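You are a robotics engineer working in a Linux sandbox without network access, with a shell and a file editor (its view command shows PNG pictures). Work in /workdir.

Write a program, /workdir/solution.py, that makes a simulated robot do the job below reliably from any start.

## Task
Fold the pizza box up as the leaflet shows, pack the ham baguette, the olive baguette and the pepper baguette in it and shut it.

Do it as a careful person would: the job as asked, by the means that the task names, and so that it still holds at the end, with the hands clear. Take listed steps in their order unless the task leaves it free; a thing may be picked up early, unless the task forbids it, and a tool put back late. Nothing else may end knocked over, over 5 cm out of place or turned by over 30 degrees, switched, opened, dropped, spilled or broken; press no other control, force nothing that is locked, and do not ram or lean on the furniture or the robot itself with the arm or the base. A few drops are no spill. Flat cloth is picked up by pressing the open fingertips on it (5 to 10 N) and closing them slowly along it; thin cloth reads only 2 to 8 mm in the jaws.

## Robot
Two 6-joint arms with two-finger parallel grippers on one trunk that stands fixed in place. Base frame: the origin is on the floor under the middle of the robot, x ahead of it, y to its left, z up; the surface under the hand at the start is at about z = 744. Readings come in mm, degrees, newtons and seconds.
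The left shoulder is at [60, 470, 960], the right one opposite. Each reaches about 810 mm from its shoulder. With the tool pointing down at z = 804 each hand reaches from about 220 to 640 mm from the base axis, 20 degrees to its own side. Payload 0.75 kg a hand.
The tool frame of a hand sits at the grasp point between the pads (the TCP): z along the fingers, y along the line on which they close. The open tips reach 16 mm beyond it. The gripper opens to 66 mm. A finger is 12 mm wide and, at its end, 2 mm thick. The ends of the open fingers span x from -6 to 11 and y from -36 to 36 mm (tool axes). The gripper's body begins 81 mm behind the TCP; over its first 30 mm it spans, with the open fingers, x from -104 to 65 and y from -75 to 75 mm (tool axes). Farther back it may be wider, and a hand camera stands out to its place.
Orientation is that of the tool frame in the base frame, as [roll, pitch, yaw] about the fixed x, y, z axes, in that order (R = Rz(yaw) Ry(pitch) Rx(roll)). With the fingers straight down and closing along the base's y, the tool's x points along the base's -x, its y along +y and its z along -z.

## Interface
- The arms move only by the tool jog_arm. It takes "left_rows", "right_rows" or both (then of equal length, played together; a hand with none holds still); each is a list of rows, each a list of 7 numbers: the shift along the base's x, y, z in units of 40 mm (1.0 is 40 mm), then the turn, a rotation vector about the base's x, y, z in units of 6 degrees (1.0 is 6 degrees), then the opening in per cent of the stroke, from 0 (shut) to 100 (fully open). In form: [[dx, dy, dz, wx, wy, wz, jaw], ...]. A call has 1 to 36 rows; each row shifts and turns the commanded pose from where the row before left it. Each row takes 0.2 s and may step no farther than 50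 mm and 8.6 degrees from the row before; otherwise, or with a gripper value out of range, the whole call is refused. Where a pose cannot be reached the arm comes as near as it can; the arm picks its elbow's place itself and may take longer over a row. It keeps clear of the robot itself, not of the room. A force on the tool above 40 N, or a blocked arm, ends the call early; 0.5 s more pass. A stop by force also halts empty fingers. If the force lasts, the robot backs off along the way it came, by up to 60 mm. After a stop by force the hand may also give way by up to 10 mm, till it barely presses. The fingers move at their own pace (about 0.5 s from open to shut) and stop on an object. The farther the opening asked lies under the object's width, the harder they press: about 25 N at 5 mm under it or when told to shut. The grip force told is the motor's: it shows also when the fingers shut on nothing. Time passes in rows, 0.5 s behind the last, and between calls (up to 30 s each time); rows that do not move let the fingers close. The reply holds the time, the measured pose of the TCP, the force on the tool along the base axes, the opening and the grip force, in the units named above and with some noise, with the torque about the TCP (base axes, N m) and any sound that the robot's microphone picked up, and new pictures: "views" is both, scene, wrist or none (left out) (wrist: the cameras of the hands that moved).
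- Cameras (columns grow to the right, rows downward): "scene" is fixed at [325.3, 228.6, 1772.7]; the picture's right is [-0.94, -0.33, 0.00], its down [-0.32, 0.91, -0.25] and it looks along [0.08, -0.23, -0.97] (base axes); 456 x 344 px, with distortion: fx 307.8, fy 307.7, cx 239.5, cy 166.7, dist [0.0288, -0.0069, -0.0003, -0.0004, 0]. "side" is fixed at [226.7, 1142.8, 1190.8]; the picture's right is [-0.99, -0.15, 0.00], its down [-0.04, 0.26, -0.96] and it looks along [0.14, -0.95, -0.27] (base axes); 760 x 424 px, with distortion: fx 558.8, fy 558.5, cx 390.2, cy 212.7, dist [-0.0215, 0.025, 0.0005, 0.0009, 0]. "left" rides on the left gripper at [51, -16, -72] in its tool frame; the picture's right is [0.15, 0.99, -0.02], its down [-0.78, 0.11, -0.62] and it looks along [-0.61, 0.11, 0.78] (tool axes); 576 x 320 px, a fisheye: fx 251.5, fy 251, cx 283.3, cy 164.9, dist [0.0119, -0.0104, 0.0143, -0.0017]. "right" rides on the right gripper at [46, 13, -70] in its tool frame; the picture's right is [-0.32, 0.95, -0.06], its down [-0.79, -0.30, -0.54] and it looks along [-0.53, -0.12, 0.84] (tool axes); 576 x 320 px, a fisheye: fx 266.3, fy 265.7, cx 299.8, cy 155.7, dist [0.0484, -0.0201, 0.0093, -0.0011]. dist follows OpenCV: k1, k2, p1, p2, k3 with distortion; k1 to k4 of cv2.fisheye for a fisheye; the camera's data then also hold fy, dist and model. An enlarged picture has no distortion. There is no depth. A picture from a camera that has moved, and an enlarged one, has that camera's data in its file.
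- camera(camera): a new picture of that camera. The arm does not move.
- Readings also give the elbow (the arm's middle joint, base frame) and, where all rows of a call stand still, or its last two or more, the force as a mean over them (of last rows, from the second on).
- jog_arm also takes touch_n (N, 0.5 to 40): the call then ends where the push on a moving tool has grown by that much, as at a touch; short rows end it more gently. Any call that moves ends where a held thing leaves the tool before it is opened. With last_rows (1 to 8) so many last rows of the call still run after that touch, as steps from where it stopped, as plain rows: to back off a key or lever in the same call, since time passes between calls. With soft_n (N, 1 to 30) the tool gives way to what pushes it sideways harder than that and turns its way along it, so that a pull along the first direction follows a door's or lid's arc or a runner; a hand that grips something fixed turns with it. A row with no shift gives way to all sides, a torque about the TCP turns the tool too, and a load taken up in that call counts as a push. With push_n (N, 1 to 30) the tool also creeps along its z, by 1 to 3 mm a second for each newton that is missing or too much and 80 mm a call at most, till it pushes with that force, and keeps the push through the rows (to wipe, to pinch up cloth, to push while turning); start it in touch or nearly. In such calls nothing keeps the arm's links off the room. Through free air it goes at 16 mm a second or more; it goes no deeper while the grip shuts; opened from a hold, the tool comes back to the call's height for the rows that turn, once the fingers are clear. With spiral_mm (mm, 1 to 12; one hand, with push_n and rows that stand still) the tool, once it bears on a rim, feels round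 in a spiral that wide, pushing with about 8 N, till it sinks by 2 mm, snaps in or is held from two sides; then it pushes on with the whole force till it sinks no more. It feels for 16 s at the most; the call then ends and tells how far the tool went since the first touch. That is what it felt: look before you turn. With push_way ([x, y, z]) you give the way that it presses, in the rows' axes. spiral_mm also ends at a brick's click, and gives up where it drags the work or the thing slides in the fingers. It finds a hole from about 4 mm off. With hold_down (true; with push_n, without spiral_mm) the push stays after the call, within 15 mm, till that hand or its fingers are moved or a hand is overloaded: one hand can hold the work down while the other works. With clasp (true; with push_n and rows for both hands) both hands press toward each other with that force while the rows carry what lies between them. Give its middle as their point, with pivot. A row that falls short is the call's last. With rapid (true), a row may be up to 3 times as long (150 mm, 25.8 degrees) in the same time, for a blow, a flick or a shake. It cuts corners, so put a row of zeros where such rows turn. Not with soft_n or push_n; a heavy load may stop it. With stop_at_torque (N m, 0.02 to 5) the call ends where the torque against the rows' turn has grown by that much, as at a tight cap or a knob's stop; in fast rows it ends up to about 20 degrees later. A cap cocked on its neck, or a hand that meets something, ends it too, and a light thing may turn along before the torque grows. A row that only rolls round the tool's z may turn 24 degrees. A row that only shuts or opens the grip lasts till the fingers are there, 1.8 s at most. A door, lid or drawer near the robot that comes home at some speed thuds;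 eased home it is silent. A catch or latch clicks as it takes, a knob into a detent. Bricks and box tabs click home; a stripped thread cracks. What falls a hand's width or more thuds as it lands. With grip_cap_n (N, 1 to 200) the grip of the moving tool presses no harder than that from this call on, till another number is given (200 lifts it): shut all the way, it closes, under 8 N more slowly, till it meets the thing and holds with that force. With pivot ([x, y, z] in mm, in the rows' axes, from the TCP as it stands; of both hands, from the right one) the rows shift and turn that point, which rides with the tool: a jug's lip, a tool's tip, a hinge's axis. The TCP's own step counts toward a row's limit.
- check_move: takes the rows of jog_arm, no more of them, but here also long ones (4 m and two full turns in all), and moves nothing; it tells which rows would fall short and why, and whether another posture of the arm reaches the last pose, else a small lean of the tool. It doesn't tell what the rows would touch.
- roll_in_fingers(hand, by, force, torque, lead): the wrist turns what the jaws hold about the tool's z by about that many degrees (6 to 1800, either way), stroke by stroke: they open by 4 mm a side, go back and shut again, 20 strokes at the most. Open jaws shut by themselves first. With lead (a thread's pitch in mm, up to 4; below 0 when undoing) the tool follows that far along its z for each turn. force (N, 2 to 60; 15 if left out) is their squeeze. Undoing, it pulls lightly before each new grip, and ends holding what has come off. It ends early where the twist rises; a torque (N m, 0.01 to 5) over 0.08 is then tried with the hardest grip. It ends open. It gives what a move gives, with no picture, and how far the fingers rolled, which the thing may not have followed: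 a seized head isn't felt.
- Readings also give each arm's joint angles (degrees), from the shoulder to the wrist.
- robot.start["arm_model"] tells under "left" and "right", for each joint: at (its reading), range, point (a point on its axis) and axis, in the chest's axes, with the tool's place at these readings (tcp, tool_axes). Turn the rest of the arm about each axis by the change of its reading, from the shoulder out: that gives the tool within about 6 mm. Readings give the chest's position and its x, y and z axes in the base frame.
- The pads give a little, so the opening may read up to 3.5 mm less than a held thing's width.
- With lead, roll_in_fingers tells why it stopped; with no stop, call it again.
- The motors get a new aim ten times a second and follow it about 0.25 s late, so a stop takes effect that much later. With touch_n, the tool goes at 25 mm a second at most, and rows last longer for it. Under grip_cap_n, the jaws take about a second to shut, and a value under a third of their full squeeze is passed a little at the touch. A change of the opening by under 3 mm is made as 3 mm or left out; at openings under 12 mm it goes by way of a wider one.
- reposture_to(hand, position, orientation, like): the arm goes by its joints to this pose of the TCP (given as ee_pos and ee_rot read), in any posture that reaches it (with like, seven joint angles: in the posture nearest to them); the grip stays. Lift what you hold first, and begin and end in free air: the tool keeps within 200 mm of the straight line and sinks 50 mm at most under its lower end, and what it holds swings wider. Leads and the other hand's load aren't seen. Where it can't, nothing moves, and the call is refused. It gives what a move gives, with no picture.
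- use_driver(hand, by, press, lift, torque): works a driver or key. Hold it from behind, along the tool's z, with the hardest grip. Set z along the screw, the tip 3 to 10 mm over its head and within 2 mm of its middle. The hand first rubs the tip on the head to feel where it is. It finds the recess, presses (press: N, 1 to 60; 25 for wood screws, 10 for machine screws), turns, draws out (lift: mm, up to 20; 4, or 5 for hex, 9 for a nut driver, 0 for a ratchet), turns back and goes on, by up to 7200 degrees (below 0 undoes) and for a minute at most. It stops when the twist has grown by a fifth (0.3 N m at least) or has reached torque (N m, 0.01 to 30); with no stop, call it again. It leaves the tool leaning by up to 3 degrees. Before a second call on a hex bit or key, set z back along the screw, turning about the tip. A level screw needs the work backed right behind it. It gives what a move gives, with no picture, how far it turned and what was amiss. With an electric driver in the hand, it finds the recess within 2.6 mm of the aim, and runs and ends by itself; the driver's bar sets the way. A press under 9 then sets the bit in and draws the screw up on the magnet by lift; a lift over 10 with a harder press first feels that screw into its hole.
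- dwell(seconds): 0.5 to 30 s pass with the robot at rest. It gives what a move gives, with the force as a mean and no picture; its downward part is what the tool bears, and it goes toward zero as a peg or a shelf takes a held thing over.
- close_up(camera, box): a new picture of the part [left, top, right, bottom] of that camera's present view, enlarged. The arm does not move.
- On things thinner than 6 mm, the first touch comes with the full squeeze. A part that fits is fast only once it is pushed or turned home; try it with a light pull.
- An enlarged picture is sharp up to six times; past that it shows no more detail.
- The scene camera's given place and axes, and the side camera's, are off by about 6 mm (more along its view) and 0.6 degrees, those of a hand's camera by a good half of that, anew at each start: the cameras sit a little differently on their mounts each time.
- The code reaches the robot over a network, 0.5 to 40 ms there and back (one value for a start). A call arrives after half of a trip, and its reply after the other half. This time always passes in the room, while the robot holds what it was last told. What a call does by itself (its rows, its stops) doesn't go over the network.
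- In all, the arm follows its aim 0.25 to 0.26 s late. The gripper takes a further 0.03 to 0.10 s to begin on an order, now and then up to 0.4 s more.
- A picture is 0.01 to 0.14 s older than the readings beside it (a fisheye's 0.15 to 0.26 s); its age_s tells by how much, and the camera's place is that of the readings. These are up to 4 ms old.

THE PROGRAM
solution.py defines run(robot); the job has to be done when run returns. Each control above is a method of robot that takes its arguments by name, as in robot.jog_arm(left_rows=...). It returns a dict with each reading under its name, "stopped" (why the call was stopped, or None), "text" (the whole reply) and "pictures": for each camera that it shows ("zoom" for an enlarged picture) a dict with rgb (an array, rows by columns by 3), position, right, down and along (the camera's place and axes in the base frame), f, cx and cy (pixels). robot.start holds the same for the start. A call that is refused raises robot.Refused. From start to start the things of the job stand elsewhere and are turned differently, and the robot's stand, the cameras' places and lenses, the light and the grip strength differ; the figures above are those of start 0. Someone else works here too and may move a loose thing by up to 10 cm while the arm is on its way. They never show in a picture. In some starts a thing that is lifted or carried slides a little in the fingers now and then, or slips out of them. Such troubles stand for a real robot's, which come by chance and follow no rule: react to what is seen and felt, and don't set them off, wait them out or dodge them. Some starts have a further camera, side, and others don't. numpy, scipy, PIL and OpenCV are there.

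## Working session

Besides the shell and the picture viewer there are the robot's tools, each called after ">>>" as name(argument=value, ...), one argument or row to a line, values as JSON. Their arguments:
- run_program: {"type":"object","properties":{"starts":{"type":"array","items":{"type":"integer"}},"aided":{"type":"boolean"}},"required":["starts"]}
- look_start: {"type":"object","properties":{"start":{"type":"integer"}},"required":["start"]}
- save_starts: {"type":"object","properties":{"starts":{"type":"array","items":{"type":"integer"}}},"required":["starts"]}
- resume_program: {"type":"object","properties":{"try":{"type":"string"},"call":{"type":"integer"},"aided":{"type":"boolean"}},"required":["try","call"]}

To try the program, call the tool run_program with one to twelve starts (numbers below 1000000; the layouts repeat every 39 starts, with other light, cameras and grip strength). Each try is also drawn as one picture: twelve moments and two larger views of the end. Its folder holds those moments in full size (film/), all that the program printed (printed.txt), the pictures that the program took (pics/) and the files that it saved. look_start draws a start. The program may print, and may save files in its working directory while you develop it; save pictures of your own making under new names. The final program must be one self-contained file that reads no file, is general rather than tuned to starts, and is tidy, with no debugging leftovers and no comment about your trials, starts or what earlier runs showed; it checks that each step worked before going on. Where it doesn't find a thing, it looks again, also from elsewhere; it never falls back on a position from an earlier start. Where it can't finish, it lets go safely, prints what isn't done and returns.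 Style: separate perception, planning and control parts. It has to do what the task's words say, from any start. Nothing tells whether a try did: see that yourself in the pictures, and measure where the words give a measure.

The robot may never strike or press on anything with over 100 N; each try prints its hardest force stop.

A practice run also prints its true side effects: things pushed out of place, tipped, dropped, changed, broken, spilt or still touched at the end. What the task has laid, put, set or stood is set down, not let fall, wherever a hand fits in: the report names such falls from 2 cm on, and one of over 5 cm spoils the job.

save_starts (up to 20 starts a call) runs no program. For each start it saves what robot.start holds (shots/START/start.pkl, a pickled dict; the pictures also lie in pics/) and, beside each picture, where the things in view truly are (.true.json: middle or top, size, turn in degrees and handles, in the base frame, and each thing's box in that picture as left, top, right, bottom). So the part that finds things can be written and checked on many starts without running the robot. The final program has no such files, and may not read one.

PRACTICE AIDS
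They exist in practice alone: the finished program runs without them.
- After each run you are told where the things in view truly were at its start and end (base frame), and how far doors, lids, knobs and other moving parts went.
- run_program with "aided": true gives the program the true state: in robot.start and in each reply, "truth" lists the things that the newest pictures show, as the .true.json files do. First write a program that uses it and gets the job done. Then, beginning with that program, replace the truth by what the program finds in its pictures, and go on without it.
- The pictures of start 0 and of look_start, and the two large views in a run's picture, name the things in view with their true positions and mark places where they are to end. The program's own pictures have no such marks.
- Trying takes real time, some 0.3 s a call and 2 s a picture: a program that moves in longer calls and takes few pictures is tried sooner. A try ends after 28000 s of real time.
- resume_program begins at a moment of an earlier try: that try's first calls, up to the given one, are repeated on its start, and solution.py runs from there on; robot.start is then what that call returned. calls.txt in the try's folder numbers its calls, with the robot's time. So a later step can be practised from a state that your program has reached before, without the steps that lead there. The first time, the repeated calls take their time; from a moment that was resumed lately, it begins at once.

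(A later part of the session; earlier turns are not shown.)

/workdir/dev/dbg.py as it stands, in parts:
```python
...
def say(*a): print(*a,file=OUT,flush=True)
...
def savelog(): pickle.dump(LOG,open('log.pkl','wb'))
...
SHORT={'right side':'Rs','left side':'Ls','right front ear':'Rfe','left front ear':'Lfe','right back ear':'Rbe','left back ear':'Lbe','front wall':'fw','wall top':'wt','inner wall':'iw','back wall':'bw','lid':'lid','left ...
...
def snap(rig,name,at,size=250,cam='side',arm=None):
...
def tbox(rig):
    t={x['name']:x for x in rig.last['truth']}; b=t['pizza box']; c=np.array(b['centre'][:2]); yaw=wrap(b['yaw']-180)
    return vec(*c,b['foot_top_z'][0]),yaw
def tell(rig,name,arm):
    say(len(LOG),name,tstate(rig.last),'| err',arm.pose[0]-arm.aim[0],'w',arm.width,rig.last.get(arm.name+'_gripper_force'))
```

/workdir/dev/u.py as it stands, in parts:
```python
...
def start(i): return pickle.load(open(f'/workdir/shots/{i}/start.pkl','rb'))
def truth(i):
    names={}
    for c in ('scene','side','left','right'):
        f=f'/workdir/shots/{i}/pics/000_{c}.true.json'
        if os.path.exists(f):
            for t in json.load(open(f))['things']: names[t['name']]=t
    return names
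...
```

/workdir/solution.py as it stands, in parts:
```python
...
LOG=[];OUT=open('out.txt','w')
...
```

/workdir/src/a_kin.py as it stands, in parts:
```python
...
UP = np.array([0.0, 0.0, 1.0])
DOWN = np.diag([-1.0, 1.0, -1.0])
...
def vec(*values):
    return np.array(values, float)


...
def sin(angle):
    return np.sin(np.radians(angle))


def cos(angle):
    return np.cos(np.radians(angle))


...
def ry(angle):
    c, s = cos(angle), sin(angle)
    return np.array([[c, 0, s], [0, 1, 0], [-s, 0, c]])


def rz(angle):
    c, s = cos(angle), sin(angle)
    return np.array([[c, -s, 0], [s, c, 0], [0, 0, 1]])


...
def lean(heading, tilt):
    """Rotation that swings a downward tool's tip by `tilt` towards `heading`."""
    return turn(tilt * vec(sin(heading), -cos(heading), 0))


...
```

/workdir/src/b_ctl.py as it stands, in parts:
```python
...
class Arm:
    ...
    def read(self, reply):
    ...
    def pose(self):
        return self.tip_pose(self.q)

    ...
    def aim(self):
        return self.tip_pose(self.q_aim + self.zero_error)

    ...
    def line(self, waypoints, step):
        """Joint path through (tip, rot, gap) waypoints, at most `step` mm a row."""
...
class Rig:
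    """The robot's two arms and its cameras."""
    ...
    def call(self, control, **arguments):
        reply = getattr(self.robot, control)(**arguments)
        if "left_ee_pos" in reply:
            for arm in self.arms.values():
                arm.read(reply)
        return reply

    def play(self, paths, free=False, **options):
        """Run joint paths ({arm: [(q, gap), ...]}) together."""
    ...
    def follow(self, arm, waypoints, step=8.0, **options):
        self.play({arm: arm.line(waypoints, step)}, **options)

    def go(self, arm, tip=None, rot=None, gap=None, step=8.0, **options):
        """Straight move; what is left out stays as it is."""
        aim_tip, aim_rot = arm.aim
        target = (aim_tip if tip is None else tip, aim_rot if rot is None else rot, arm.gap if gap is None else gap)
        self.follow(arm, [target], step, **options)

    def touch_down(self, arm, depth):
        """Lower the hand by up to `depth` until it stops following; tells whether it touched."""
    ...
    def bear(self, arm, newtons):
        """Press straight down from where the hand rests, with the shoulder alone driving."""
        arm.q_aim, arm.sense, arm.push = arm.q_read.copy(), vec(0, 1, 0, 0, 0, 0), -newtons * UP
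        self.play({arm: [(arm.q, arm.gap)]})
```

View /tmp/m.png

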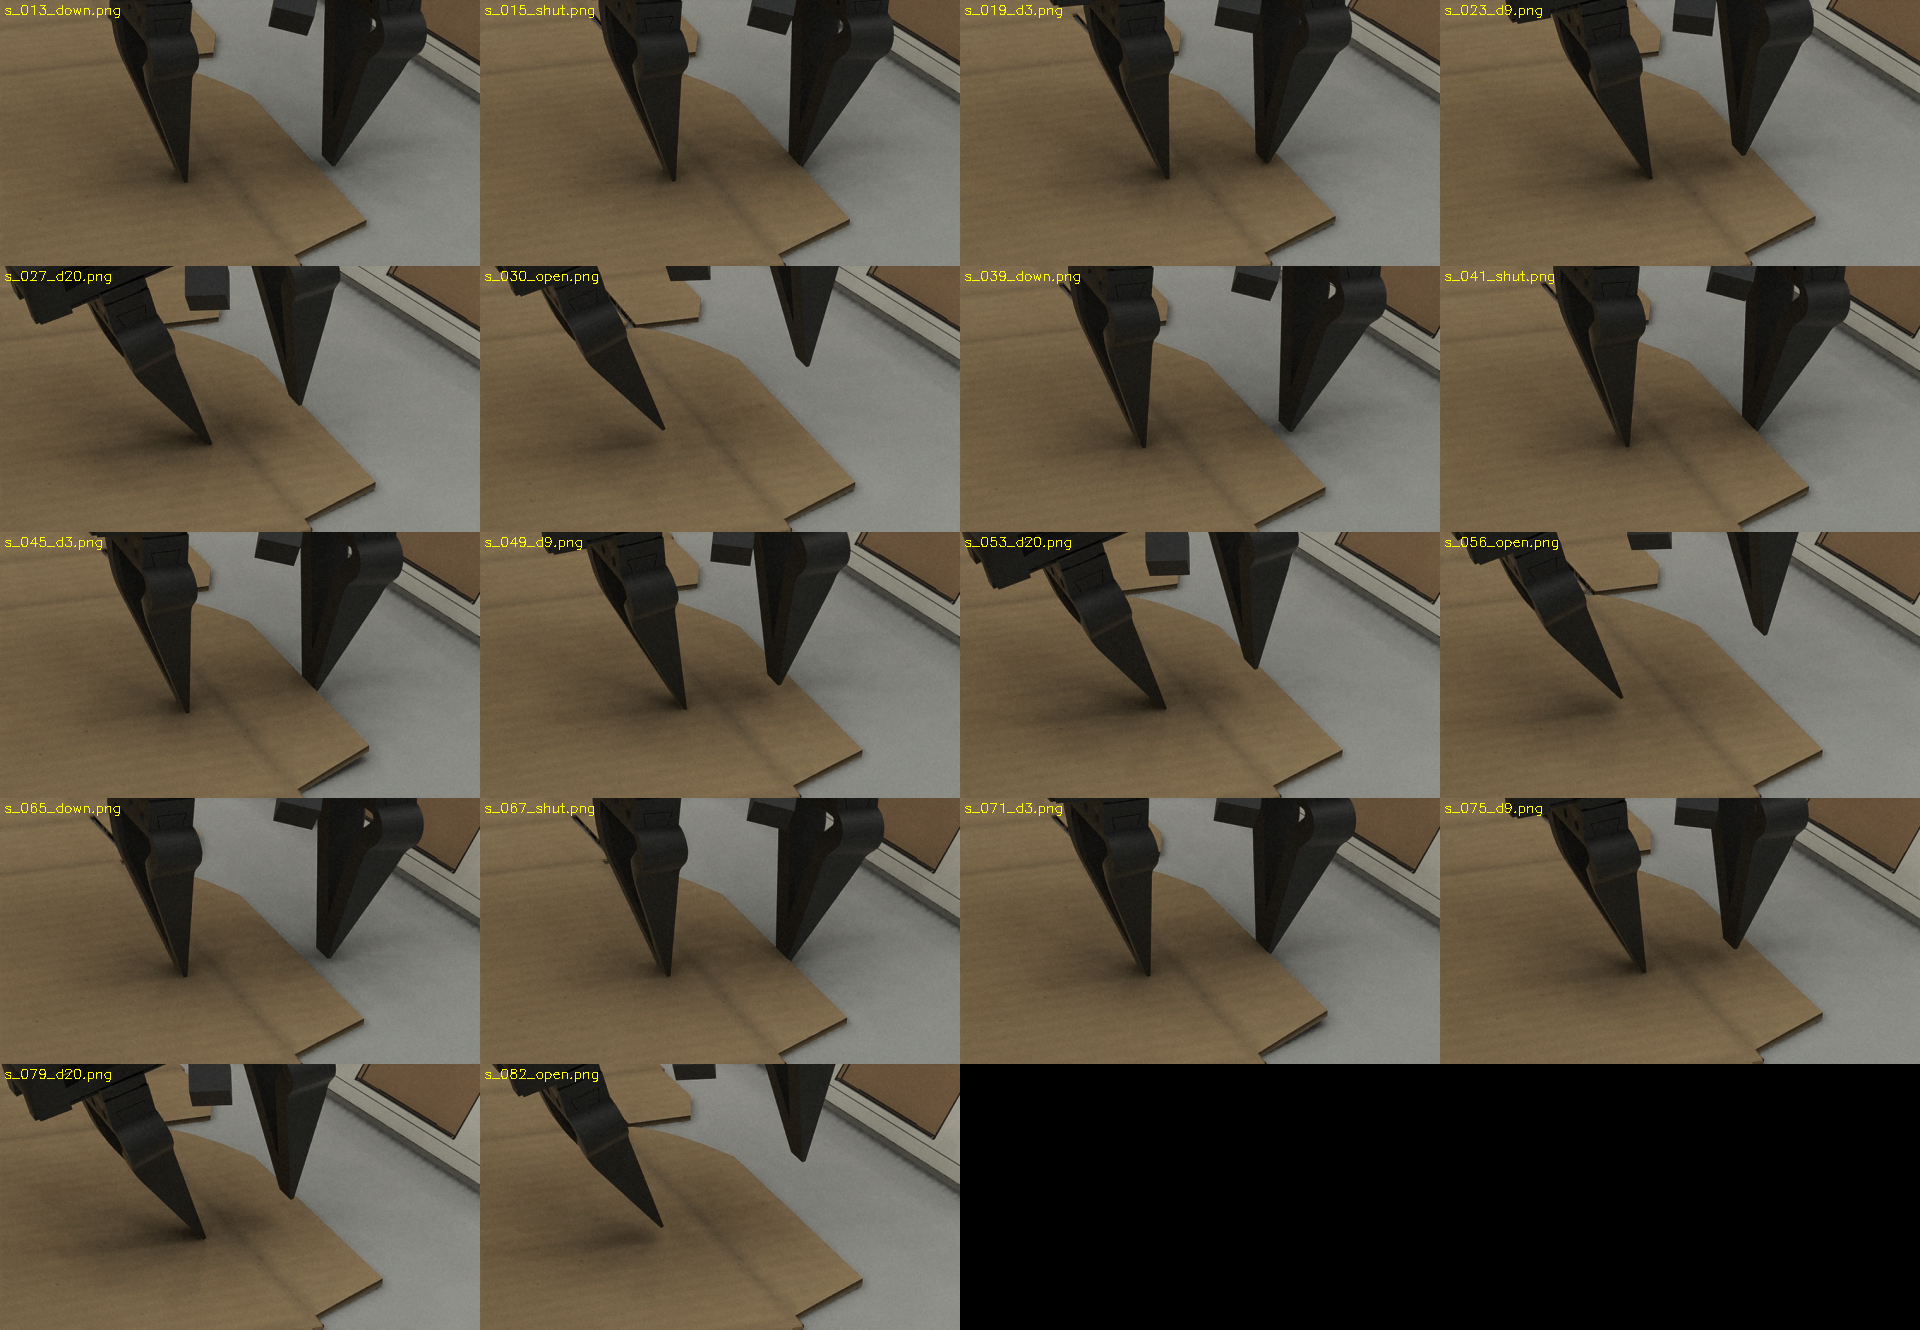

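```bash
cd /workdir && cat >> dev/dbg.py <<'EOF'
def ang(rig,s):
    t={x['name']:x for x in rig.last.get('truth',[])}
    for n,k in SHORT.items():
        if k==s and 'pizza box '+n in t: return t['pizza box '+n]['now']
    return np.nan
EOF
cat > dev/e4.py <<'EOF'
def run(robot):
    rig=Rig(robot); L,R=rig.left,rig.right
    R.zero_error=vec(1.97,.5,-.3,-5.24,-.8,4.6); L.zero_error=vec(-1.33,.25,-.5,4.6,.73,-.8)
    try:
        for p,pl in zip(([380,-200,900],[300,-330,850],[450,-300,900],[400,-250,820]),([380,200,900],[300,130,850],[450,150,900],[400,50,820])):
            rig.play({R:R.line([(vec(*p),rz(60)@DOWN,66)],30),L:L.line([(vec(*pl),lean(-55,20)@rz(-55)@DOWN,0)],30)},free=True)
        o,yaw=tbox(rig); B=rz(yaw); W=lambda x,y,z:o+B@vec(x,y,z)
        rig.go(L,W(20,-70,12),lean(-58,35)@rz(-58)@DOWN,20,step=15,free=True)
        say(rig.touch_down(L,15),B.T@(L.pose[0]-o)); rig.bear(L,15); tell(rig,'L',L)
        # one-handed, deeper bite
        for phi0,N,cap in((-2.6,15,7),):
            o,yaw=tbox(rig); B=rz(yaw)
            at=W(95,-250,20)
            rig.go(R,W(100,-250,10),B@ry(-phi0)@rz(90)@DOWN,66,step=10,free=True)
            say(rig.touch_down(R,15),B.T@(R.pose[0]-o),R.pose[1][2,1]*57.3)
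            rig.bear(R,N); snap(rig,'down',at,200,arm=R)
            rig.go(R,gap=30,step=100,grip_cap_n=cap); tell(rig,'',R)
            p,Rt=R.aim; A=p+Rt[:,1]*R.width/2
            for d in(2,4,6,9,12,16,20,25):
                T=B@ry(-d)@B.T; rig.go(R,A+T@(p-A),T@Rt,step=1); tell(rig,d,R)
                if d in(9,25): snap(rig,f'd{d}',at,200,arm=R)
                if R.width<35: break
            R.push[:]=0
            rig.go(R,gap=66,grip_cap_n=200);rig.go(R,R.aim[0]+30*UP); snap(rig,'open',at,200,arm=R)
        # two-handed on the lid flap
        for ln,cap in((10,5),(25,8),(45,8)):
            o,yaw=tbox(rig); B=rz(yaw); at=W(0,-350,20)
            Rt=B@lean(90,ln)@DOWN; off=Rt[:,1]*33
            rig.go(R,W(0,-373,50)+off,Rt,66,step=15,free=True)
            rig.go(R,W(0,-373,8)+off,step=10,free=True)
            say(rig.touch_down(R,15),B.T@(R.pose[0]-off-o))
            rig.bear(R,3); snap(rig,'down',at,200,arm=R)
            rig.go(R,gap=0,step=100,grip_cap_n=cap); tell(rig,'',R); R.push[:]=0
            p=R.aim[0]
            for h in(2,4,6,9,12,16,20,25,30):
                rig.go(R,p+h*UP,step=2); tell(rig,h,R)
                if h in(9,25): snap(rig,f'h{h}',at,200,arm=R)
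                if R.width<3: break
            rig.go(R,gap=66,grip_cap_n=200);rig.go(R,R.aim[0]+30*UP); snap(rig,'open',at,200,arm=R)
            if ang(rig,'flap')>10: break
    finally: savelog()
EOF
./mk dev/e4.py
```

```text
(no output)
```

>>> run_program(
  starts=[12],
  aided=true,
)

```text
start 12: the program ran to its end; ended at 100 s after 83 calls; force stops 0; side effects: order box is still touched; picture: runs/010_start12/film.png
truly, at the start (base frame, mm): pizza box middle [404.0, -52.0, 733.0], turned -177.0 degrees; ham baguette middle [377.0, 336.0, 745.0], turned 61.0 degrees; pizza box inside top [404.0, -53.0, 734.0], turned -177.0 degrees; olive baguette middle [536.0, 302.0, 745.0], turned -81.0 degrees; pepper baguette middle [449.0, 300.0, 745.0], turned -126.0 degrees; pizza box right side middle [289.0, -58.0, 733.0], turned to 0.0 degrees (shut 90.0, open 0.0); pizza box right front ear middle [281.0, 64.0, 733.0], turned to -0.0 degrees (shut 90.0, open 0.0); pizza box right back ear middle [296.0, -178.0, 733.0], turned to 0.0 degrees (shut 90.0, open 0.0); baking tray middle [466.0, 314.0, 737.0], turned 85.0 degrees; pizza box front wall middle [397.0, 69.0, 733.0], turned to -0.0 degrees (shut 90.0, open 0.0); pizza box back wall middle [411.0, -172.0, 733.0], turned to -0.0 degrees (shut 90.0, open 0.0); pizza box wall top middle [395.0, 96.0, 733.0], turned to -0.0 degrees (shut 90.0, open 0.0); pizza box inner wall middle [394.0, 123.0, 733.0], turned to 0.0 degrees (shut 90.0, open 0.0); pizza box left side middle [519.0, -45.0, 733.0], turned to 0.0 degrees (shut 90.0, open 0.0); pizza box right lid wing middle [313.0, -297.0, 733.0], turned to 0.0 degrees (shut 90.0, open 0.0); pizza box left front ear middle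 [512.0, 78.0, 733.0], turned to -0.0 degrees (shut 90.0, open 0.0)
truly, at the end (base frame, mm): pizza box middle [406.0, -53.0, 733.0], turned -175.0 degrees; ham baguette middle [377.0, 336.0, 745.0], turned 61.0 degrees; pizza box inside top [406.0, -55.0, 734.0], turned -175.0 degrees; olive baguette middle [536.0, 302.0, 745.0], turned -81.0 degrees; pepper baguette middle [449.0, 300.0, 745.0], turned -126.0 degrees; pizza box back wall middle [416.0, -173.0, 733.0], turned to 0.0 degrees (shut 90.0, open 0.0); pizza box lid flap middle [434.0, -399.0, 733.0], turned to -0.0 degrees (shut 90.0, open 0.0); pizza box left back ear middle [531.0, -163.0, 733.0], turned to 0.1 degrees (shut 90.0, open 0.0); pizza box left side middle [521.0, -44.0, 733.0], turned to 0.1 degrees (shut 90.0, open 0.0); pizza box lid middle [425.0, -288.0, 733.0], turned to -0.0 degrees (shut 90.0, open 0.0); pizza box right back ear middle [300.0, -182.0, 733.0], turned to 0.1 degrees (shut 90.0, open 0.0); pizza box right side middle [291.0, -62.0, 733.0], turned to 0.1 degrees (shut 90.0, open 0.0); pizza box left lid wing middle [531.0, -283.0, 733.0], turned to 1.0 degrees (shut 90.0, open 0.0); pizza box right lid wing middle [320.0, -300.0, 733.0], turned to 0.0 degrees (shut 90.0, open 0.0); pizza box front wall middle [396.0, 67.0, 733.0], turned to 0.0 degrees (shut 90.0, open 0.0); pizza box left front ear middle [511.0, 78.0, 733.0], turned to 0.0 degrees (shut 90.0, open 0.0)
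truly, parts that move: pizza box right side turns from 90 (shut) to 0 (open) degrees: 0 at the start, 0 to 0.1 on the way, 0.1 at the end; pizza box right front ear turns from 90 (shut) to 0 (open) degrees: -0 at the start, -0 to -0 on the way, -0 at the end; pizza box right back ear turns from 90 (shut) to 0 (open) degrees: 0 at the start, 0 to 0.1 on the way, 0.1 at the end; pizza box front wall turns from 90 (shut) to 0 (open) degrees: -0 at the start, -0 to -0 on the way, 0 at the end; pizza box back wall turns from 90 (shut) to 0 (open) degrees: -0 at the start, -0 to 3 on the way, 0 at the end; pizza box wall top turns from 90 (shut) to 0 (open) degrees: -0 at the start, -0 to -0 on the way, -0 at the end; pizza box inner wall turns from 90 (shut) to 0 (open) degrees: 0 at the start, 0 to 0 on the way, 0 at the end; pizza box left side turns from 90 (shut) to 0 (open) degrees: 0 at the start, 0 to 0.1 on the way, 0.1 at the end
```

```bash
cd /workdir && ./last 4 420
```

```text
runs/010_start12
True [ 22.6 -73.2 9.4]
10 L box [405, -53, 733] -177 t0 | err [ 0.6 -0.9 -0.5] w 19.8 0.1
True [ 102. -251.5 -0.5] 2.5025016458685454
19 down box [405, -53, 733] -177 t0 | err [-0. 0. -0.1] F [-7.4 -2.5 17.5] w 66.0
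20 box [405, -53, 733] -177 t0 | err [-0.6 -0.1 -0.2] w 63.4 5.4
21 2 box [405, -53, 733] -177 t0 Lw=2 | err [-1.4 -0.2 -0.3] w 61.7 4.1
22 4 box [405, -53, 733] -177 t0 Lw=1 | err [-1.9 -0.2 -0.5] w 60.7 1.5
23 6 box [405, -54, 733] -176 t0 Lw=1 | err [-5.7 0.2 -1. ] w 45.5 1.9
24 9 box [405, -54, 733] -175 t0 Lw=1 | err [-5.2 1.3 -2. ] w 32.3 1.2
25 d9 box [405, -54, 733] -175 t0 Lw=1 | err [-5.2 1.3 -2. ] F [5. 2.9 4. ] w 32.3
28 open box [405, -54, 733] -176 t0 Lw=1 | err [ 0.6 1.9 -1.4] F [-0.2 0.4 -7.1] w 66.0
True [ 2.4 -373.8 -1.9]
38 down box [405, -54, 733] -176 t0 Lw=1 | err [-0.1 -0.1 -0.1] F [-8.8 -0.7 8.3] w 65.7
39 box [405, -54, 733] -176 t0 Lw=1 | err [-0.3 -7.7 -2. ] w 38.9 4.1
40 2 box [405, -54, 733] -176 t0 lid=1 Lw=1 | err [-0.4 -7.8 -1.5] w 38.9 3.8
41 4 box [405, -54, 733] -176 t0 lid=1 Lw=1 | err [-0.6 -7.8 -1.6] w 38.9 3.4
42 6 box [405, -54, 733] -176 t0 lid=1 Lw=1 | err [-0.4 -7.8 -1.6] w 38.9 3.9
43 9 box [405, -54, 733] -176 t0 bw=1 lid=2 Lw=1 | err [-0.4 -7.8 -1.6] w 38.9 3.7
44 h9 box [405, -54, 733] -176 t0 bw=1 lid=2 Lw=1 | err [-0.4 -7.8 -1.6] F [ 5.7 -7.2 -7.6] w 38.9
45 12 box [405, -54, 733] -176 t0 bw=1 lid=2 Lw=1 | err [-0.4 -7.7 -1.4] w 38.9 3.2
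46 16 box [405, -54, 733] -176 t0 bw=2 lid=3 Lw=1 | err [-0.3 -8.7 -0.9] w 36 4.7
47 20 box [405, -54, 733] -176 t0 bw=2 lid=4 Lw=1 | err [ 0. -8.7 -0.8] w 36 4.1
48 25 box [405, -54, 733] -176 t0 bw=2 lid=4 Lw=1 | err [ 0.5 -9. -0.6] w 33.7 3.8
49 h25 box [405, -54, 733] -176 t0 bw=2 lid=4 Lw=1 | err [ 0.5 -9. -0.6] F [ 1.5 -8.9 -5.2] w 33.7
50 30 box [405, -54, 733] -175 t0 bw=3 lid=5 Lw=1 | err [ 2.3 -9.3 0.6] w 30.7 4.4
53 open box [406, -53, 733] -175 t0 Lw=1 | err [ 1.2 -0.4 0.3] F [-0.6 0.2 -8.1] w 66.0
True [ 1.4 -374.5 -1.5]
63 down box [406, -53, 733] -175 t0 Lw=1 | err [-0. 0.1 0.1] F [-8.7 1.5 7.4] w 65.7
64 box [406, -53, 733] -175 t0 Lw=1 | err [-0.9 -0.7 -1.6] w 0 25.5
65 2 box [406, -53, 733] -175 t0 Lw=1 | err [-1. -0.7 0.1] w 0 25.6
68 open box [406, -53, 733] -175 t0 Lw=1 | err [ 0.6 -1. -0. ] F [-2.9 -0.1 -7.5] w 66.0
True [ 1.3 -375.6 -1.5]
78 down box [406, -53, 733] -175 t0 Lw=1 | err [-0. 0.1 0.4] F [-7.6 2. 9.8] w 65.3
79 box [406, -53, 733] -175 t0 Lw=1 | err [-1.9 -0.2 -3. ] w 0 0.7
80 2 box [406, -53, 733] -175 t0 Lw=1 | err [-1.3 -0.6 -0.8] w 0 0.5
83 open box [406, -53, 733] -175 t0 Lw=1 | err [-0. -0.4 -0.2] F [ 8.4 -1.8 -7.8] w 66.0
```

View /tmp/m.png

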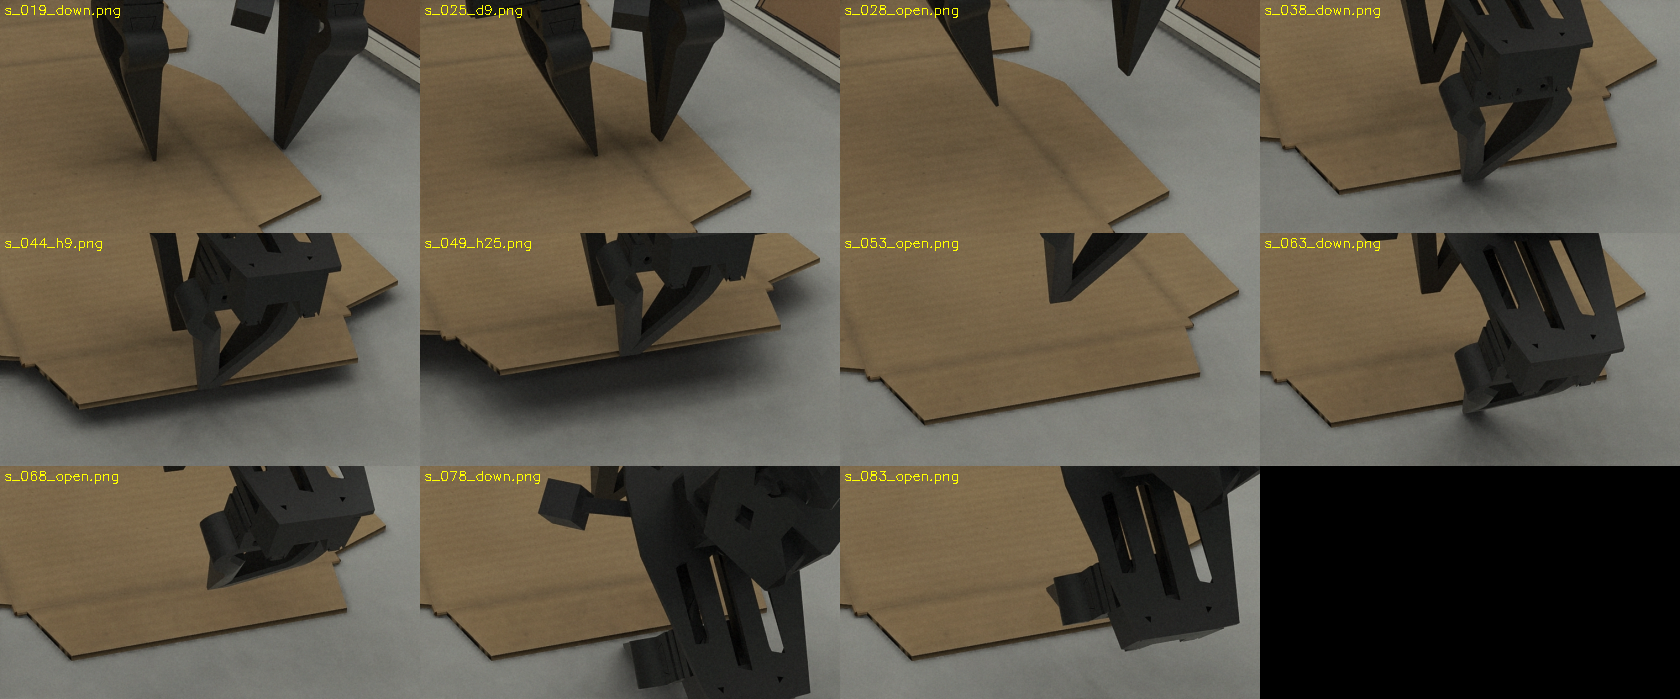

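```bash
cd /workdir && cat > dev/e4.py <<'EOF'
def run(robot):
    rig=Rig(robot); L,R=rig.left,rig.right
    R.zero_error=vec(1.97,.5,-.3,-5.24,-.8,4.6); L.zero_error=vec(-1.33,.25,-.5,4.6,.73,-.8)
    try:
        for p,pl in zip(([380,-200,900],[300,-330,850],[450,-300,900],[400,-250,820]),([380,200,900],[300,130,850],[450,150,900],[400,50,820])):
            rig.play({R:R.line([(vec(*p),rz(60)@DOWN,66)],30),L:L.line([(vec(*pl),lean(-55,20)@rz(-55)@DOWN,0)],30)},free=True)
        o,yaw=tbox(rig); B=rz(yaw); W=lambda x,y,z:o+B@vec(x,y,z)
        rig.go(L,W(0,-165,16),lean(-62,55)@rz(-62)@DOWN,20,step=15,free=True)
        say(rig.touch_down(L,25),B.T@(L.pose[0]-o)); rig.bear(L,18); tell(rig,'L',L)
        at=W(95,-250,20)
        for N in (6,12,18):
            o,yaw=tbox(rig); B=rz(yaw)
            Rt=B@lean(180,8)@rz(90)@DOWN; off=Rt[:,1]*33
            rig.go(R,W(133,-220,50)+off,Rt,66,step=15,free=True)
            rig.go(R,W(133,-220,8)+off,step=10,free=True)
            say(rig.touch_down(R,15),B.T@(R.pose[0]-off-o)); z0=(R.pose[0]-off-o)[2]
            rig.bear(R,3)
            rig.go(R,W(123,-220,z0)+off,step=2); tell(rig,'in',R)
            for a in (0,3,6,10,15,20,30,40,50):
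                R.push=B@vec(-cos(a),0,-sin(a))*N+(a==0)*-3*UP
                rig.go(R,W(83+40*cos(a),-220,z0+40*sin(a))+off,step=2); tell(rig,a,R)
                if a in(10,30): snap(rig,f'a{a}',at,200,arm=R)
                if a>=10 and ang(rig,'Lw')<3: break
            ok=ang(rig,'Lw')>20
            R.push[:]=0
            if ok: rig.go(R,R.aim[0]+B@vec(25,0,0))
            rig.go(R,R.aim[0]+30*UP); snap(rig,'off',at,200,arm=R)
            if ang(rig,'Lw')>8: break
        else: return
        for top in(60,90,90,105,120,135):
            o,yaw=tbox(rig); B=rz(yaw)
            Rt=B@lean(180,30)@rz(90)@DOWN; off=Rt[:,1]*33
            a0=max(ang(rig,'Lw')-20,3)
            P=lambda a,r:W(83+r*cos(a)+1.6*sin(a),-250,1.6+z0+r*sin(a))+off
            rig.follow(R,[(W(135,-250,55)+off,Rt,66),(P(a0,50),Rt,66),(P(a0,30),Rt,66)]+[(P(a,30),Rt,66) for a in np.linspace(a0,top,12)],step=6)
            snap(rig,f't{top}',at,200,arm=R)
            rig.go(R,R.aim[0]+B@vec(10,0,35)); tell(rig,'off',R)
            rig.call('dwell',seconds=5); tell(rig,'5s',R)
    finally: savelog()
EOF
./mk dev/e4.py
```

```text
(no output)
```

>>> run_program(
  starts=[12],
  aided=true,
)

```text
start 12: the program crashed; ended at 8 s after 4 calls; force stops 0; side effects: none; picture: runs/011_start12/film.png
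truly, at the start (base frame, mm): pizza box middle [404.0, -52.0, 733.0], turned -177.0 degrees; ham baguette middle [377.0, 336.0, 745.0], turned 61.0 degrees; pizza box inside top [404.0, -53.0, 734.0], turned -177.0 degrees; olive baguette middle [536.0, 302.0, 745.0], turned -81.0 degrees; pepper baguette middle [449.0, 300.0, 745.0], turned -126.0 degrees; pizza box right side middle [289.0, -58.0, 733.0], turned to 0.0 degrees (shut 90.0, open 0.0); pizza box right front ear middle [281.0, 64.0, 733.0], turned to -0.0 degrees (shut 90.0, open 0.0); pizza box right back ear middle [296.0, -178.0, 733.0], turned to 0.0 degrees (shut 90.0, open 0.0); baking tray middle [466.0, 314.0, 737.0], turned 85.0 degrees; pizza box front wall middle [397.0, 69.0, 733.0], turned to -0.0 degrees (shut 90.0, open 0.0); pizza box back wall middle [411.0, -172.0, 733.0], turned to -0.0 degrees (shut 90.0, open 0.0); pizza box wall top middle [395.0, 96.0, 733.0], turned to -0.0 degrees (shut 90.0, open 0.0); pizza box inner wall middle [394.0, 123.0, 733.0], turned to 0.0 degrees (shut 90.0, open 0.0); pizza box left side middle [519.0, -45.0, 733.0], turned to 0.0 degrees (shut 90.0, open 0.0); pizza box right lid wing middle [313.0, -297.0, 733.0], turned to 0.0 degrees (shut 90.0, open 0.0); pizza box left front ear middle [512.0, 78.0, 733.0], turned to -0.0 degrees (shut 90.0, open 0.0)
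truly, at the end (base frame, mm): pizza box middle [404.0, -52.0, 733.0], turned -177.0 degrees; ham baguette middle [377.0, 336.0, 745.0], turned 61.0 degrees; pizza box inside top [404.0, -53.0, 734.0], turned -177.0 degrees; olive baguette middle [536.0, 302.0, 745.0], turned -81.0 degrees; pepper baguette middle [449.0, 300.0, 745.0], turned -126.0 degrees; pizza box front wall middle [397.0, 69.0, 733.0], turned to -0.0 degrees (shut 90.0, open 0.0); pizza box wall top middle [395.0, 96.0, 733.0], turned to -0.0 degrees (shut 90.0, open 0.0); pizza box lid middle [418.0, -287.0, 733.0], turned to 0.0 degrees (shut 90.0, open 0.0); pizza box inner wall middle [394.0, 123.0, 733.0], turned to 0.0 degrees (shut 90.0, open 0.0); pizza box back wall middle [411.0, -172.0, 733.0], turned to -0.0 degrees (shut 90.0, open 0.0); pizza box right lid wing middle [313.0, -297.0, 733.0], turned to 0.0 degrees (shut 90.0, open 0.0); pizza box left front ear middle [512.0, 78.0, 733.0], turned to -0.0 degrees (shut 90.0, open 0.0); pizza box right front ear middle [281.0, 64.0, 733.0], turned to -0.0 degrees (shut 90.0, open 0.0); pizza box right back ear middle [296.0, -178.0, 733.0], turned to 0.0 degrees (shut 90.0, open 0.0); pizza box left lid wing middle [524.0, -284.0, 733.0], turned to 0.0 degrees (shut 90.0, open 0.0); pizza box lid flap middle [425.0, -398.0, 733.0], turned to 0.0 degrees (shut 90.0, open 0.0)
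truly, parts that move: pizza box right side turns from 90 (shut) to 0 (open) degrees: 0 at the start, 0 to 0 on the way, 0 at the end; pizza box right front ear turns from 90 (shut) to 0 (open) degrees: -0 at the start, -0 to -0 on the way, -0 at the end; pizza box right back ear turns from 90 (shut) to 0 (open) degrees: 0 at the start, 0 to 0 on the way, 0 at the end; pizza box front wall turns from 90 (shut) to 0 (open) degrees: -0 at the start, -0 to -0 on the way, -0 at the end; pizza box back wall turns from 90 (shut) to 0 (open) degrees: -0 at the start, -0 to -0 on the way, -0 at the end; pizza box wall top turns from 90 (shut) to 0 (open) degrees: -0 at the start, -0 to -0 on the way, -0 at the end; pizza box inner wall turns from 90 (shut) to 0 (open) degrees: 0 at the start, 0 to 0 on the way, 0 at the end; pizza box left side turns from 90 (shut) to 0 (open) degrees: 0 at the start, 0 to 0 on the way, 0 at the end
Traceback (most recent call last):
  File "solution.py", line 379, in run
    rig.go(L,W(0,-165,16),lean(-62,55)@rz(-62)@DOWN,20,step=15,free=True)
    ~~~~~~^^^^^^^^^^^^^^^^^^^^^^^^^^^^^^^^^^^^^^^^^^^^^^^^^^^^^^^^^^^^^^^
  File "solution.py", line 314, in go
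    self.follow(arm, [target], step, **options)
    ~~~~~~~~~~~^^^^^^^^^^^^^^^^^^^^^^^^^^^^^^^^
  File "solution.py", line 308, in follow
    self.play({arm: arm.line(waypoints, step)}, **options)
                    ~~~~~~~~^^^^^^^^^^^^^^^^^
  File "solution.py", line 245, in line
    raise Trouble(f"the {self.name} hand cannot reach {np.round(to_tip)}")
<run_path>.Trouble: the left hand cannot reach [ 413. -217.  747.]
```

```bash
cd /workdir && ./last 4 420
```

```text
runs/011_start12
    self.play({arm: arm.line(waypoints, step)}, **options)
                    ~~~~~~~~^^^^^^^^^^^^^^^^^
  File "solution.py", line 245, in line
    raise Trouble(f"the {self.name} hand cannot reach {np.round(to_tip)}")
<run_path>.Trouble: the left hand cannot reach [ 413. -217.  747.]ls: cannot access 'runs/011_start12/s_**.png': No such file or directory
Traceback (most recent call last):
  File "/workdir/mont.py", line 14, in <module>
    mont(sys.argv[4:],sys.argv[1],int(sys.argv[2]),int(sys.argv[3]))
    ~~~~^^^^^^^^^^^^^^^^^^^^^^^^^^^^^^^^^^^^^^^^^^^^^^^^^^^^^^^^^^^^
  File "/workdir/mont.py", line 9, in mont
    h=max(i.shape[0] for i in ims)
ValueError: max() iterable argument is empty
```

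View /tmp/m.png

```text
The path /tmp/m.png does not exist. Please provide a valid path.
```

```bash
cd /workdir && python3 - <<'EOF'
s=open('dev/e4.py').read()
s=s.replace("W(0,-165,16),lean(-62,55)@rz(-62)@DOWN","W(40,30,16),lean(-62,40)@rz(-62)@DOWN").replace("at=W(95,-250,20)","at=W(110,-20,20)")
s=s.replace("W(133,-220","W(146,-50").replace("W(123,-220","W(135,-50").replace("83+40*cos(a),-220,z0+40*sin(a)","87+48*cos(a),-50,z0+48*sin(a)").replace("'Lw'","'Ls'")
s=s.replace("83+r*cos(a)+1.6*sin(a),-250","88+r*cos(a)+1.6*sin(a),-50").replace("W(135,-250,55)","W(150,-50,60)").replace("P(a0,50)","P(a0,60)").replace(",30),Rt,66)",",38),Rt,66)").replace(",at,200,",",at,300,")
s=s.replace("        else: return\n","").replace("    finally","        rig.go(R,R.aim[0]+60*UP); rig.go(L,L.aim[0]+vec(-50,60,0),step=4); L.push[:]=0; rig.go(L,L.aim[0]+60*UP); tell(rig,'end',L)\n    finally")
open('dev/e4.py','w').write(s)
EOF
./mk dev/e4.py
```

```text
(no output)
```

>>> run_program(
  starts=[12],
  aided=true,
)

```text
start 12: the program crashed; ended at 15 s after 11 calls; force stops 0; side effects: order box is still touched; picture: runs/012_start12/film.png
truly, at the start (base frame, mm): pizza box middle [404.0, -52.0, 733.0], turned -177.0 degrees; ham baguette middle [377.0, 336.0, 745.0], turned 61.0 degrees; pizza box inside top [404.0, -53.0, 734.0], turned -177.0 degrees; olive baguette middle [536.0, 302.0, 745.0], turned -81.0 degrees; pepper baguette middle [449.0, 300.0, 745.0], turned -126.0 degrees; pizza box right side middle [289.0, -58.0, 733.0], turned to 0.0 degrees (shut 90.0, open 0.0); pizza box right front ear middle [281.0, 64.0, 733.0], turned to -0.0 degrees (shut 90.0, open 0.0); pizza box right back ear middle [296.0, -178.0, 733.0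], turned to 0.0 degrees (shut 90.0, open 0.0); baking tray middle [466.0, 314.0, 737.0], turned 85.0 degrees; pizza box front wall middle [397.0, 69.0, 733.0], turned to -0.0 degrees (shut 90.0, open 0.0); pizza box back wall middle [411.0, -172.0, 733.0], turned to -0.0 degrees (shut 90.0, open 0.0); pizza box wall top middle [395.0, 96.0, 733.0], turned to -0.0 degrees (shut 90.0, open 0.0); pizza box inner wall middle [394.0, 123.0, 733.0], turned to 0.0 degrees (shut 90.0, open 0.0); pizza box left side middle [519.0, -45.0, 733.0], turned to 0.0 degrees (shut 90.0, open 0.0); pizza box right lid wing middle [313.0, -297.0, 733.0], turned to 0.0 degrees (shut 90.0, open 0.0); pizza box left front ear middle [512.0, 78.0, 733.0], turned to -0.0 degrees (shut 90.0, open 0.0)
truly, at the end (base frame, mm): pizza box middle [406.0, -53.0, 733.0], turned -177.0 degrees; ham baguette middle [377.0, 336.0, 745.0], turned 61.0 degrees; pizza box inside top [406.0, -54.0, 734.0], turned -177.0 degrees; olive baguette middle [536.0, 302.0, 745.0], turned -81.0 degrees; pepper baguette middle [449.0, 300.0, 745.0], turned -126.0 degrees; pizza box left side middle [521.0, -46.0, 733.0], turned to 0.0 degrees (shut 90.0, open 0.0); pizza box front wall middle [399.0, 68.0, 733.0], turned to 0.0 degrees (shut 90.0, open 0.0); pizza box lid middle [419.0, -289.0, 733.0], turned to -0.0 degrees (shut 90.0, open 0.0); pizza box left front ear middle [514.0, 76.0, 733.0], turned to 0.0 degrees (shut 90.0, open 0.0); pizza box wall top middle [397.0, 95.0, 733.0], turned to -0.0 degrees (shut 90.0, open 0.0); pizza box back wall middle [412.0, -173.0, 733.0], turned to 0.0 degrees (shut 90.0, open 0.0); pizza box right lid wing middle [314.0, -298.0, 733.0], turned to 0.0 degrees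 (shut 90.0, open 0.0); pizza box inner wall middle [396.0, 122.0, 733.0], turned to -0.0 degrees (shut 90.0, open 0.0); pizza box right side middle [290.0, -59.0, 733.0], turned to 0.0 degrees (shut 90.0, open 0.0); pizza box right back ear middle [297.0, -179.0, 733.0], turned to 0.0 degrees (shut 90.0, open 0.0); pizza box left lid wing middle [525.0, -286.0, 733.0], turned to 0.0 degrees (shut 90.0, open 0.0)
truly, parts that move: pizza box right side turns from 90 (shut) to 0 (open) degrees: 0 at the start, 0 to 0 on the way, 0 at the end; pizza box right front ear turns from 90 (shut) to 0 (open) degrees: -0 at the start, -0 to -0 on the way, -0 at the end; pizza box right back ear turns from 90 (shut) to 0 (open) degrees: 0 at the start, 0 to 0 on the way, 0 at the end; pizza box front wall turns from 90 (shut) to 0 (open) degrees: -0 at the start, -0 to -0 on the way, 0 at the end; pizza box back wall turns from 90 (shut) to 0 (open) degrees: -0 at the start, -0 to -0 on the way, 0 at the end; pizza box wall top turns from 90 (shut) to 0 (open) degrees: -0 at the start, -0 to -0 on the way, -0 at the end; pizza box inner wall turns from 90 (shut) to 0 (open) degrees: 0 at the start, 0 to 0 on the way, -0 at the end; pizza box left side turns from 90 (shut) to 0 (open) degrees: 0 at the start, 0 to 0 on the way, 0 at the end
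Traceback (most recent call last):
  File "solution.py", line 385, in run
    rig.go(R,W(146,-50,50)+off,Rt,66,step=15,free=True)
    ~~~~~~^^^^^^^^^^^^^^^^^^^^^^^^^^^^^^^^^^^^^^^^^^^^^
  File "solution.py", line 314, in go
    self.follow(arm, [target], step, **options)
    ~~~~~~~~~~~^^^^^^^^^^^^^^^^^^^^^^^^^^^^^^^^
  File "solution.py", line 308, in follow
    self.play({arm: arm.line(waypoints, step)}, **options)
                    ~~~~~~~~^^^^^^^^^^^^^^^^^
  File "solution.py", line 245, in line
    raise Trouble(f"the {self.name} hand cannot reach {np.round(to_tip)}")
<run_path>.Trouble: the right hand cannot reach [522. -97. 786.]
```

```bash
cd /workdir && ./last 4 420
```

```text
runs/012_start12
True [43.3 28.5 10.3]
11 L box [406, -53, 733] -177 t0 | err [ 0.8 -0.2 -0.3] w 20.1 0.0
    self.play({arm: arm.line(waypoints, step)}, **options)
                    ~~~~~~~~^^^^^^^^^^^^^^^^^
  File "solution.py", line 245, in line
    raise Trouble(f"the {self.name} hand cannot reach {np.round(to_tip)}")
<run_path>.Trouble: the right hand cannot reach [522. -97. 786.]ls: cannot access 'runs/012_start12/s_**.png': No such file or directory
Traceback (most recent call last):
  File "/workdir/mont.py", line 14, in <module>
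    mont(sys.argv[4:],sys.argv[1],int(sys.argv[2]),int(sys.argv[3]))
    ~~~~^^^^^^^^^^^^^^^^^^^^^^^^^^^^^^^^^^^^^^^^^^^^^^^^^^^^^^^^^^^^
  File "/workdir/mont.py", line 9, in mont
    h=max(i.shape[0] for i in ims)
ValueError: max() iterable argument is empty
```

View /tmp/m.png

```text
The path /tmp/m.png does not exist. Please provide a valid path.
```

```bash
cd /workdir && cat > dev/dry.py <<'EOF'
# kinematic dry run of solution.py: catches reach errors and typos
import sys,os,pickle,numpy as np
from dev.u import start,truth
n=int(sys.argv[1]) if len(sys.argv)>1 else 12
os.makedirs('/tmp/dry',exist_ok=True); src=open('/workdir/solution.py').read(); os.chdir('/tmp/dry')
exec(compile(src,'/workdir/solution.py','exec'))
class Fake:
    def __init__(s): s.start=start(n); s.start['truth']=list(truth(n).values())
    def __getattr__(s,k):
        def f(**kw):
            r=dict(text='',stopped=None,truth=s.start['truth'],pictures=dict(s.start['pictures'],zoom=s.start['pictures']['scene'])); return r
        return f
_play=Rig.play
def play(self,paths,**kw):
    kw.pop('free',None); _play(self,paths,**kw)
    for a in paths: a.q_read=a.q_aim.copy(); a.width=a.gap
Rig.play=play
def td(self,arm,depth): self.go(arm,arm.aim[0]-depth*.55*UP); return True
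Rig.touch_down=td
def ang(rig,s): return 45
run(Fake()); print('dry ok',len(LOG),'calls')
EOF
echo './py dev/dry.py ${S:-12} 2>&1 | tail -${T:-8} | grep -v "^ *[~^]*$"' > dry; chmod +x dry
sed -i 's/W(40,30,16)/W(-30,50,16)/; s/^        at=W(110,-20,20)/        at=W(-110,-20,20)/; s/^            o,yaw=tbox(rig); B=rz(yaw)$/            o,yaw=tbox(rig); B=rz(yaw+180)/; s/@rz(90)@DOWN; off=Rt\[:,1\]\*33/@rz(-90)@DOWN; off=-Rt[:,1]*33/; s/vec(-50,60,0)/vec(-30,65,0)/' dev/e4.py; ./mk dev/e4.py; T=30 ./dry
```

```text
dry ok 54 calls
```

```bash
cd /workdir && sed -i 's/,-50,/,60,/g' dev/e4.py; ./mk dev/e4.py; ./dry; grep -n "60," dev/e4.py | cut -c1-150
```

```text
dry ok 54 calls
14:            rig.go(R,W(146,60,50)+off,Rt,66,step=15,free=True)
15:            rig.go(R,W(146,60,8)+off,step=10,free=True)
18:            rig.go(R,W(135,60,z0)+off,step=2); tell(rig,'in',R)
21:                rig.go(R,W(87+48*cos(a),60,z0+48*sin(a))+off,step=2); tell(rig,a,R)
29:        for top in(60,90,90,105,120,135):
33:            P=lambda a,r:W(88+r*cos(a)+1.6*sin(a),60,1.6+z0+r*sin(a))+off
34:            rig.follow(R,[(W(150,60,60)+off,Rt,66),(P(a0,60),Rt,66),(P(a0,38),Rt,66)]+[(P(a,38),Rt,66) for a in np.linspace(a0,top,12)],step=6)
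```

>>> run_program(
  starts=[12],
  aided=true,
)

```text
start 12: the program ran to its end; ended at 145 s after 101 calls; force stops 0; side effects: none; picture: runs/013_start12/film.png
truly, at the start (base frame, mm): pizza box middle [404.0, -52.0, 733.0], turned -177.0 degrees; ham baguette middle [377.0, 336.0, 745.0], turned 61.0 degrees; pizza box inside top [404.0, -53.0, 734.0], turned -177.0 degrees; olive baguette middle [536.0, 302.0, 745.0], turned -81.0 degrees; pepper baguette middle [449.0, 300.0, 745.0], turned -126.0 degrees; pizza box right side middle [289.0, -58.0, 733.0], turned to 0.0 degrees (shut 90.0, open 0.0); pizza box right front ear middle [281.0, 64.0, 733.0], turned to -0.0 degrees (shut 90.0, open 0.0); pizza box right back ear middle [296.0, -178.0, 733.0], turned to 0.0 degrees (shut 90.0, open 0.0); baking tray middle [466.0, 314.0, 737.0], turned 85.0 degrees; pizza box front wall middle [397.0, 69.0, 733.0], turned to -0.0 degrees (shut 90.0, open 0.0); pizza box back wall middle [411.0, -172.0, 733.0], turned to -0.0 degrees (shut 90.0, open 0.0); pizza box wall top middle [395.0, 96.0, 733.0], turned to -0.0 degrees (shut 90.0, open 0.0); pizza box inner wall middle [394.0, 123.0, 733.0], turned to 0.0 degrees (shut 90.0, open 0.0); pizza box left side middle [519.0, -45.0, 733.0], turned to 0.0 degrees (shut 90.0, open 0.0); pizza box right lid wing middle [313.0, -297.0, 733.0], turned to 0.0 degrees (shut 90.0, open 0.0); pizza box left front ear middle [512.0, 78.0, 733.0], turned to -0.0 degrees (shut 90.0, open 0.0)
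truly, at the end (base frame, mm): pizza box middle [380.0, 7.0, 733.0], turned -176.0 degrees; ham baguette middle [377.0, 336.0, 745.0], turned 61.0 degrees; pizza box inside top [380.0, 5.0, 734.0], turned -176.0 degrees; olive baguette middle [536.0, 302.0, 745.0], turned -81.0 degrees; pepper baguette middle [449.0, 300.0, 745.0], turned -126.0 degrees; pizza box front wall middle [370.0, 127.0, 733.0], turned to 0.0 degrees (shut 90.0, open 0.0); pizza box wall top middle [368.0, 155.0, 733.0], turned to -0.0 degrees (shut 90.0, open 0.0); pizza box right front ear middle [255.0, 120.0, 733.0], turned to 0.0 degrees (shut 90.0, open 0.0); pizza box right side middle [264.0, -2.0, 733.0], turned to 0.0 degrees (shut 90.0, open 0.0); pizza box inner wall middle [366.0, 181.0, 733.0], turned to -0.0 degrees (shut 90.0, open 0.0); pizza box left front ear middle [485.0, 138.0, 733.0], turned to 0.0 degrees (shut 90.0, open 0.0); pizza box left side middle [495.0, 16.0, 733.0], turned to 0.0 degrees (shut 90.0, open 0.0); pizza box back wall middle [389.0, -114.0, 733.0], turned to -0.0 degrees (shut 90.0, open 0.0); pizza box right back ear middle [274.0, -122.0, 733.0], turned to 0.0 degrees (shut 90.0, open 0.0); pizza box left back ear middle [504.0, -104.0, 733.0], turned to 0.0 degrees (shut 90.0, open 0.0); baking tray middle [466.0, 314.0, 737.0], turned 85.0 degrees
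truly, parts that move: pizza box right side turns from 90 (shut) to 0 (open) degrees: 0 at the start, 0 to 0 on the way, 0 at the end; pizza box right front ear turns from 90 (shut) to 0 (open) degrees: -0 at the start, -0 to -0 on the way, 0 at the end; pizza box right back ear turns from 90 (shut) to 0 (open) degrees: 0 at the start, 0 to 0 on the way, 0 at the end; pizza box front wall turns from 90 (shut) to 0 (open) degrees: -0 at the start, -0 to -0 on the way, 0 at the end; pizza box back wall turns from 90 (shut) to 0 (open) degrees: -0 at the start, -0 to -0 on the way, -0 at the end; pizza box wall top turns from 90 (shut) to 0 (open) degrees: -0 at the start, -0 to -0 on the way, -0 at the end; pizza box inner wall turns from 90 (shut) to 0 (open) degrees: 0 at the start, 0 to 0 on the way, -0 at the end; pizza box left side turns from 90 (shut) to 0 (open) degrees: 0 at the start, 0 to 0 on the way, 0 at the end
```

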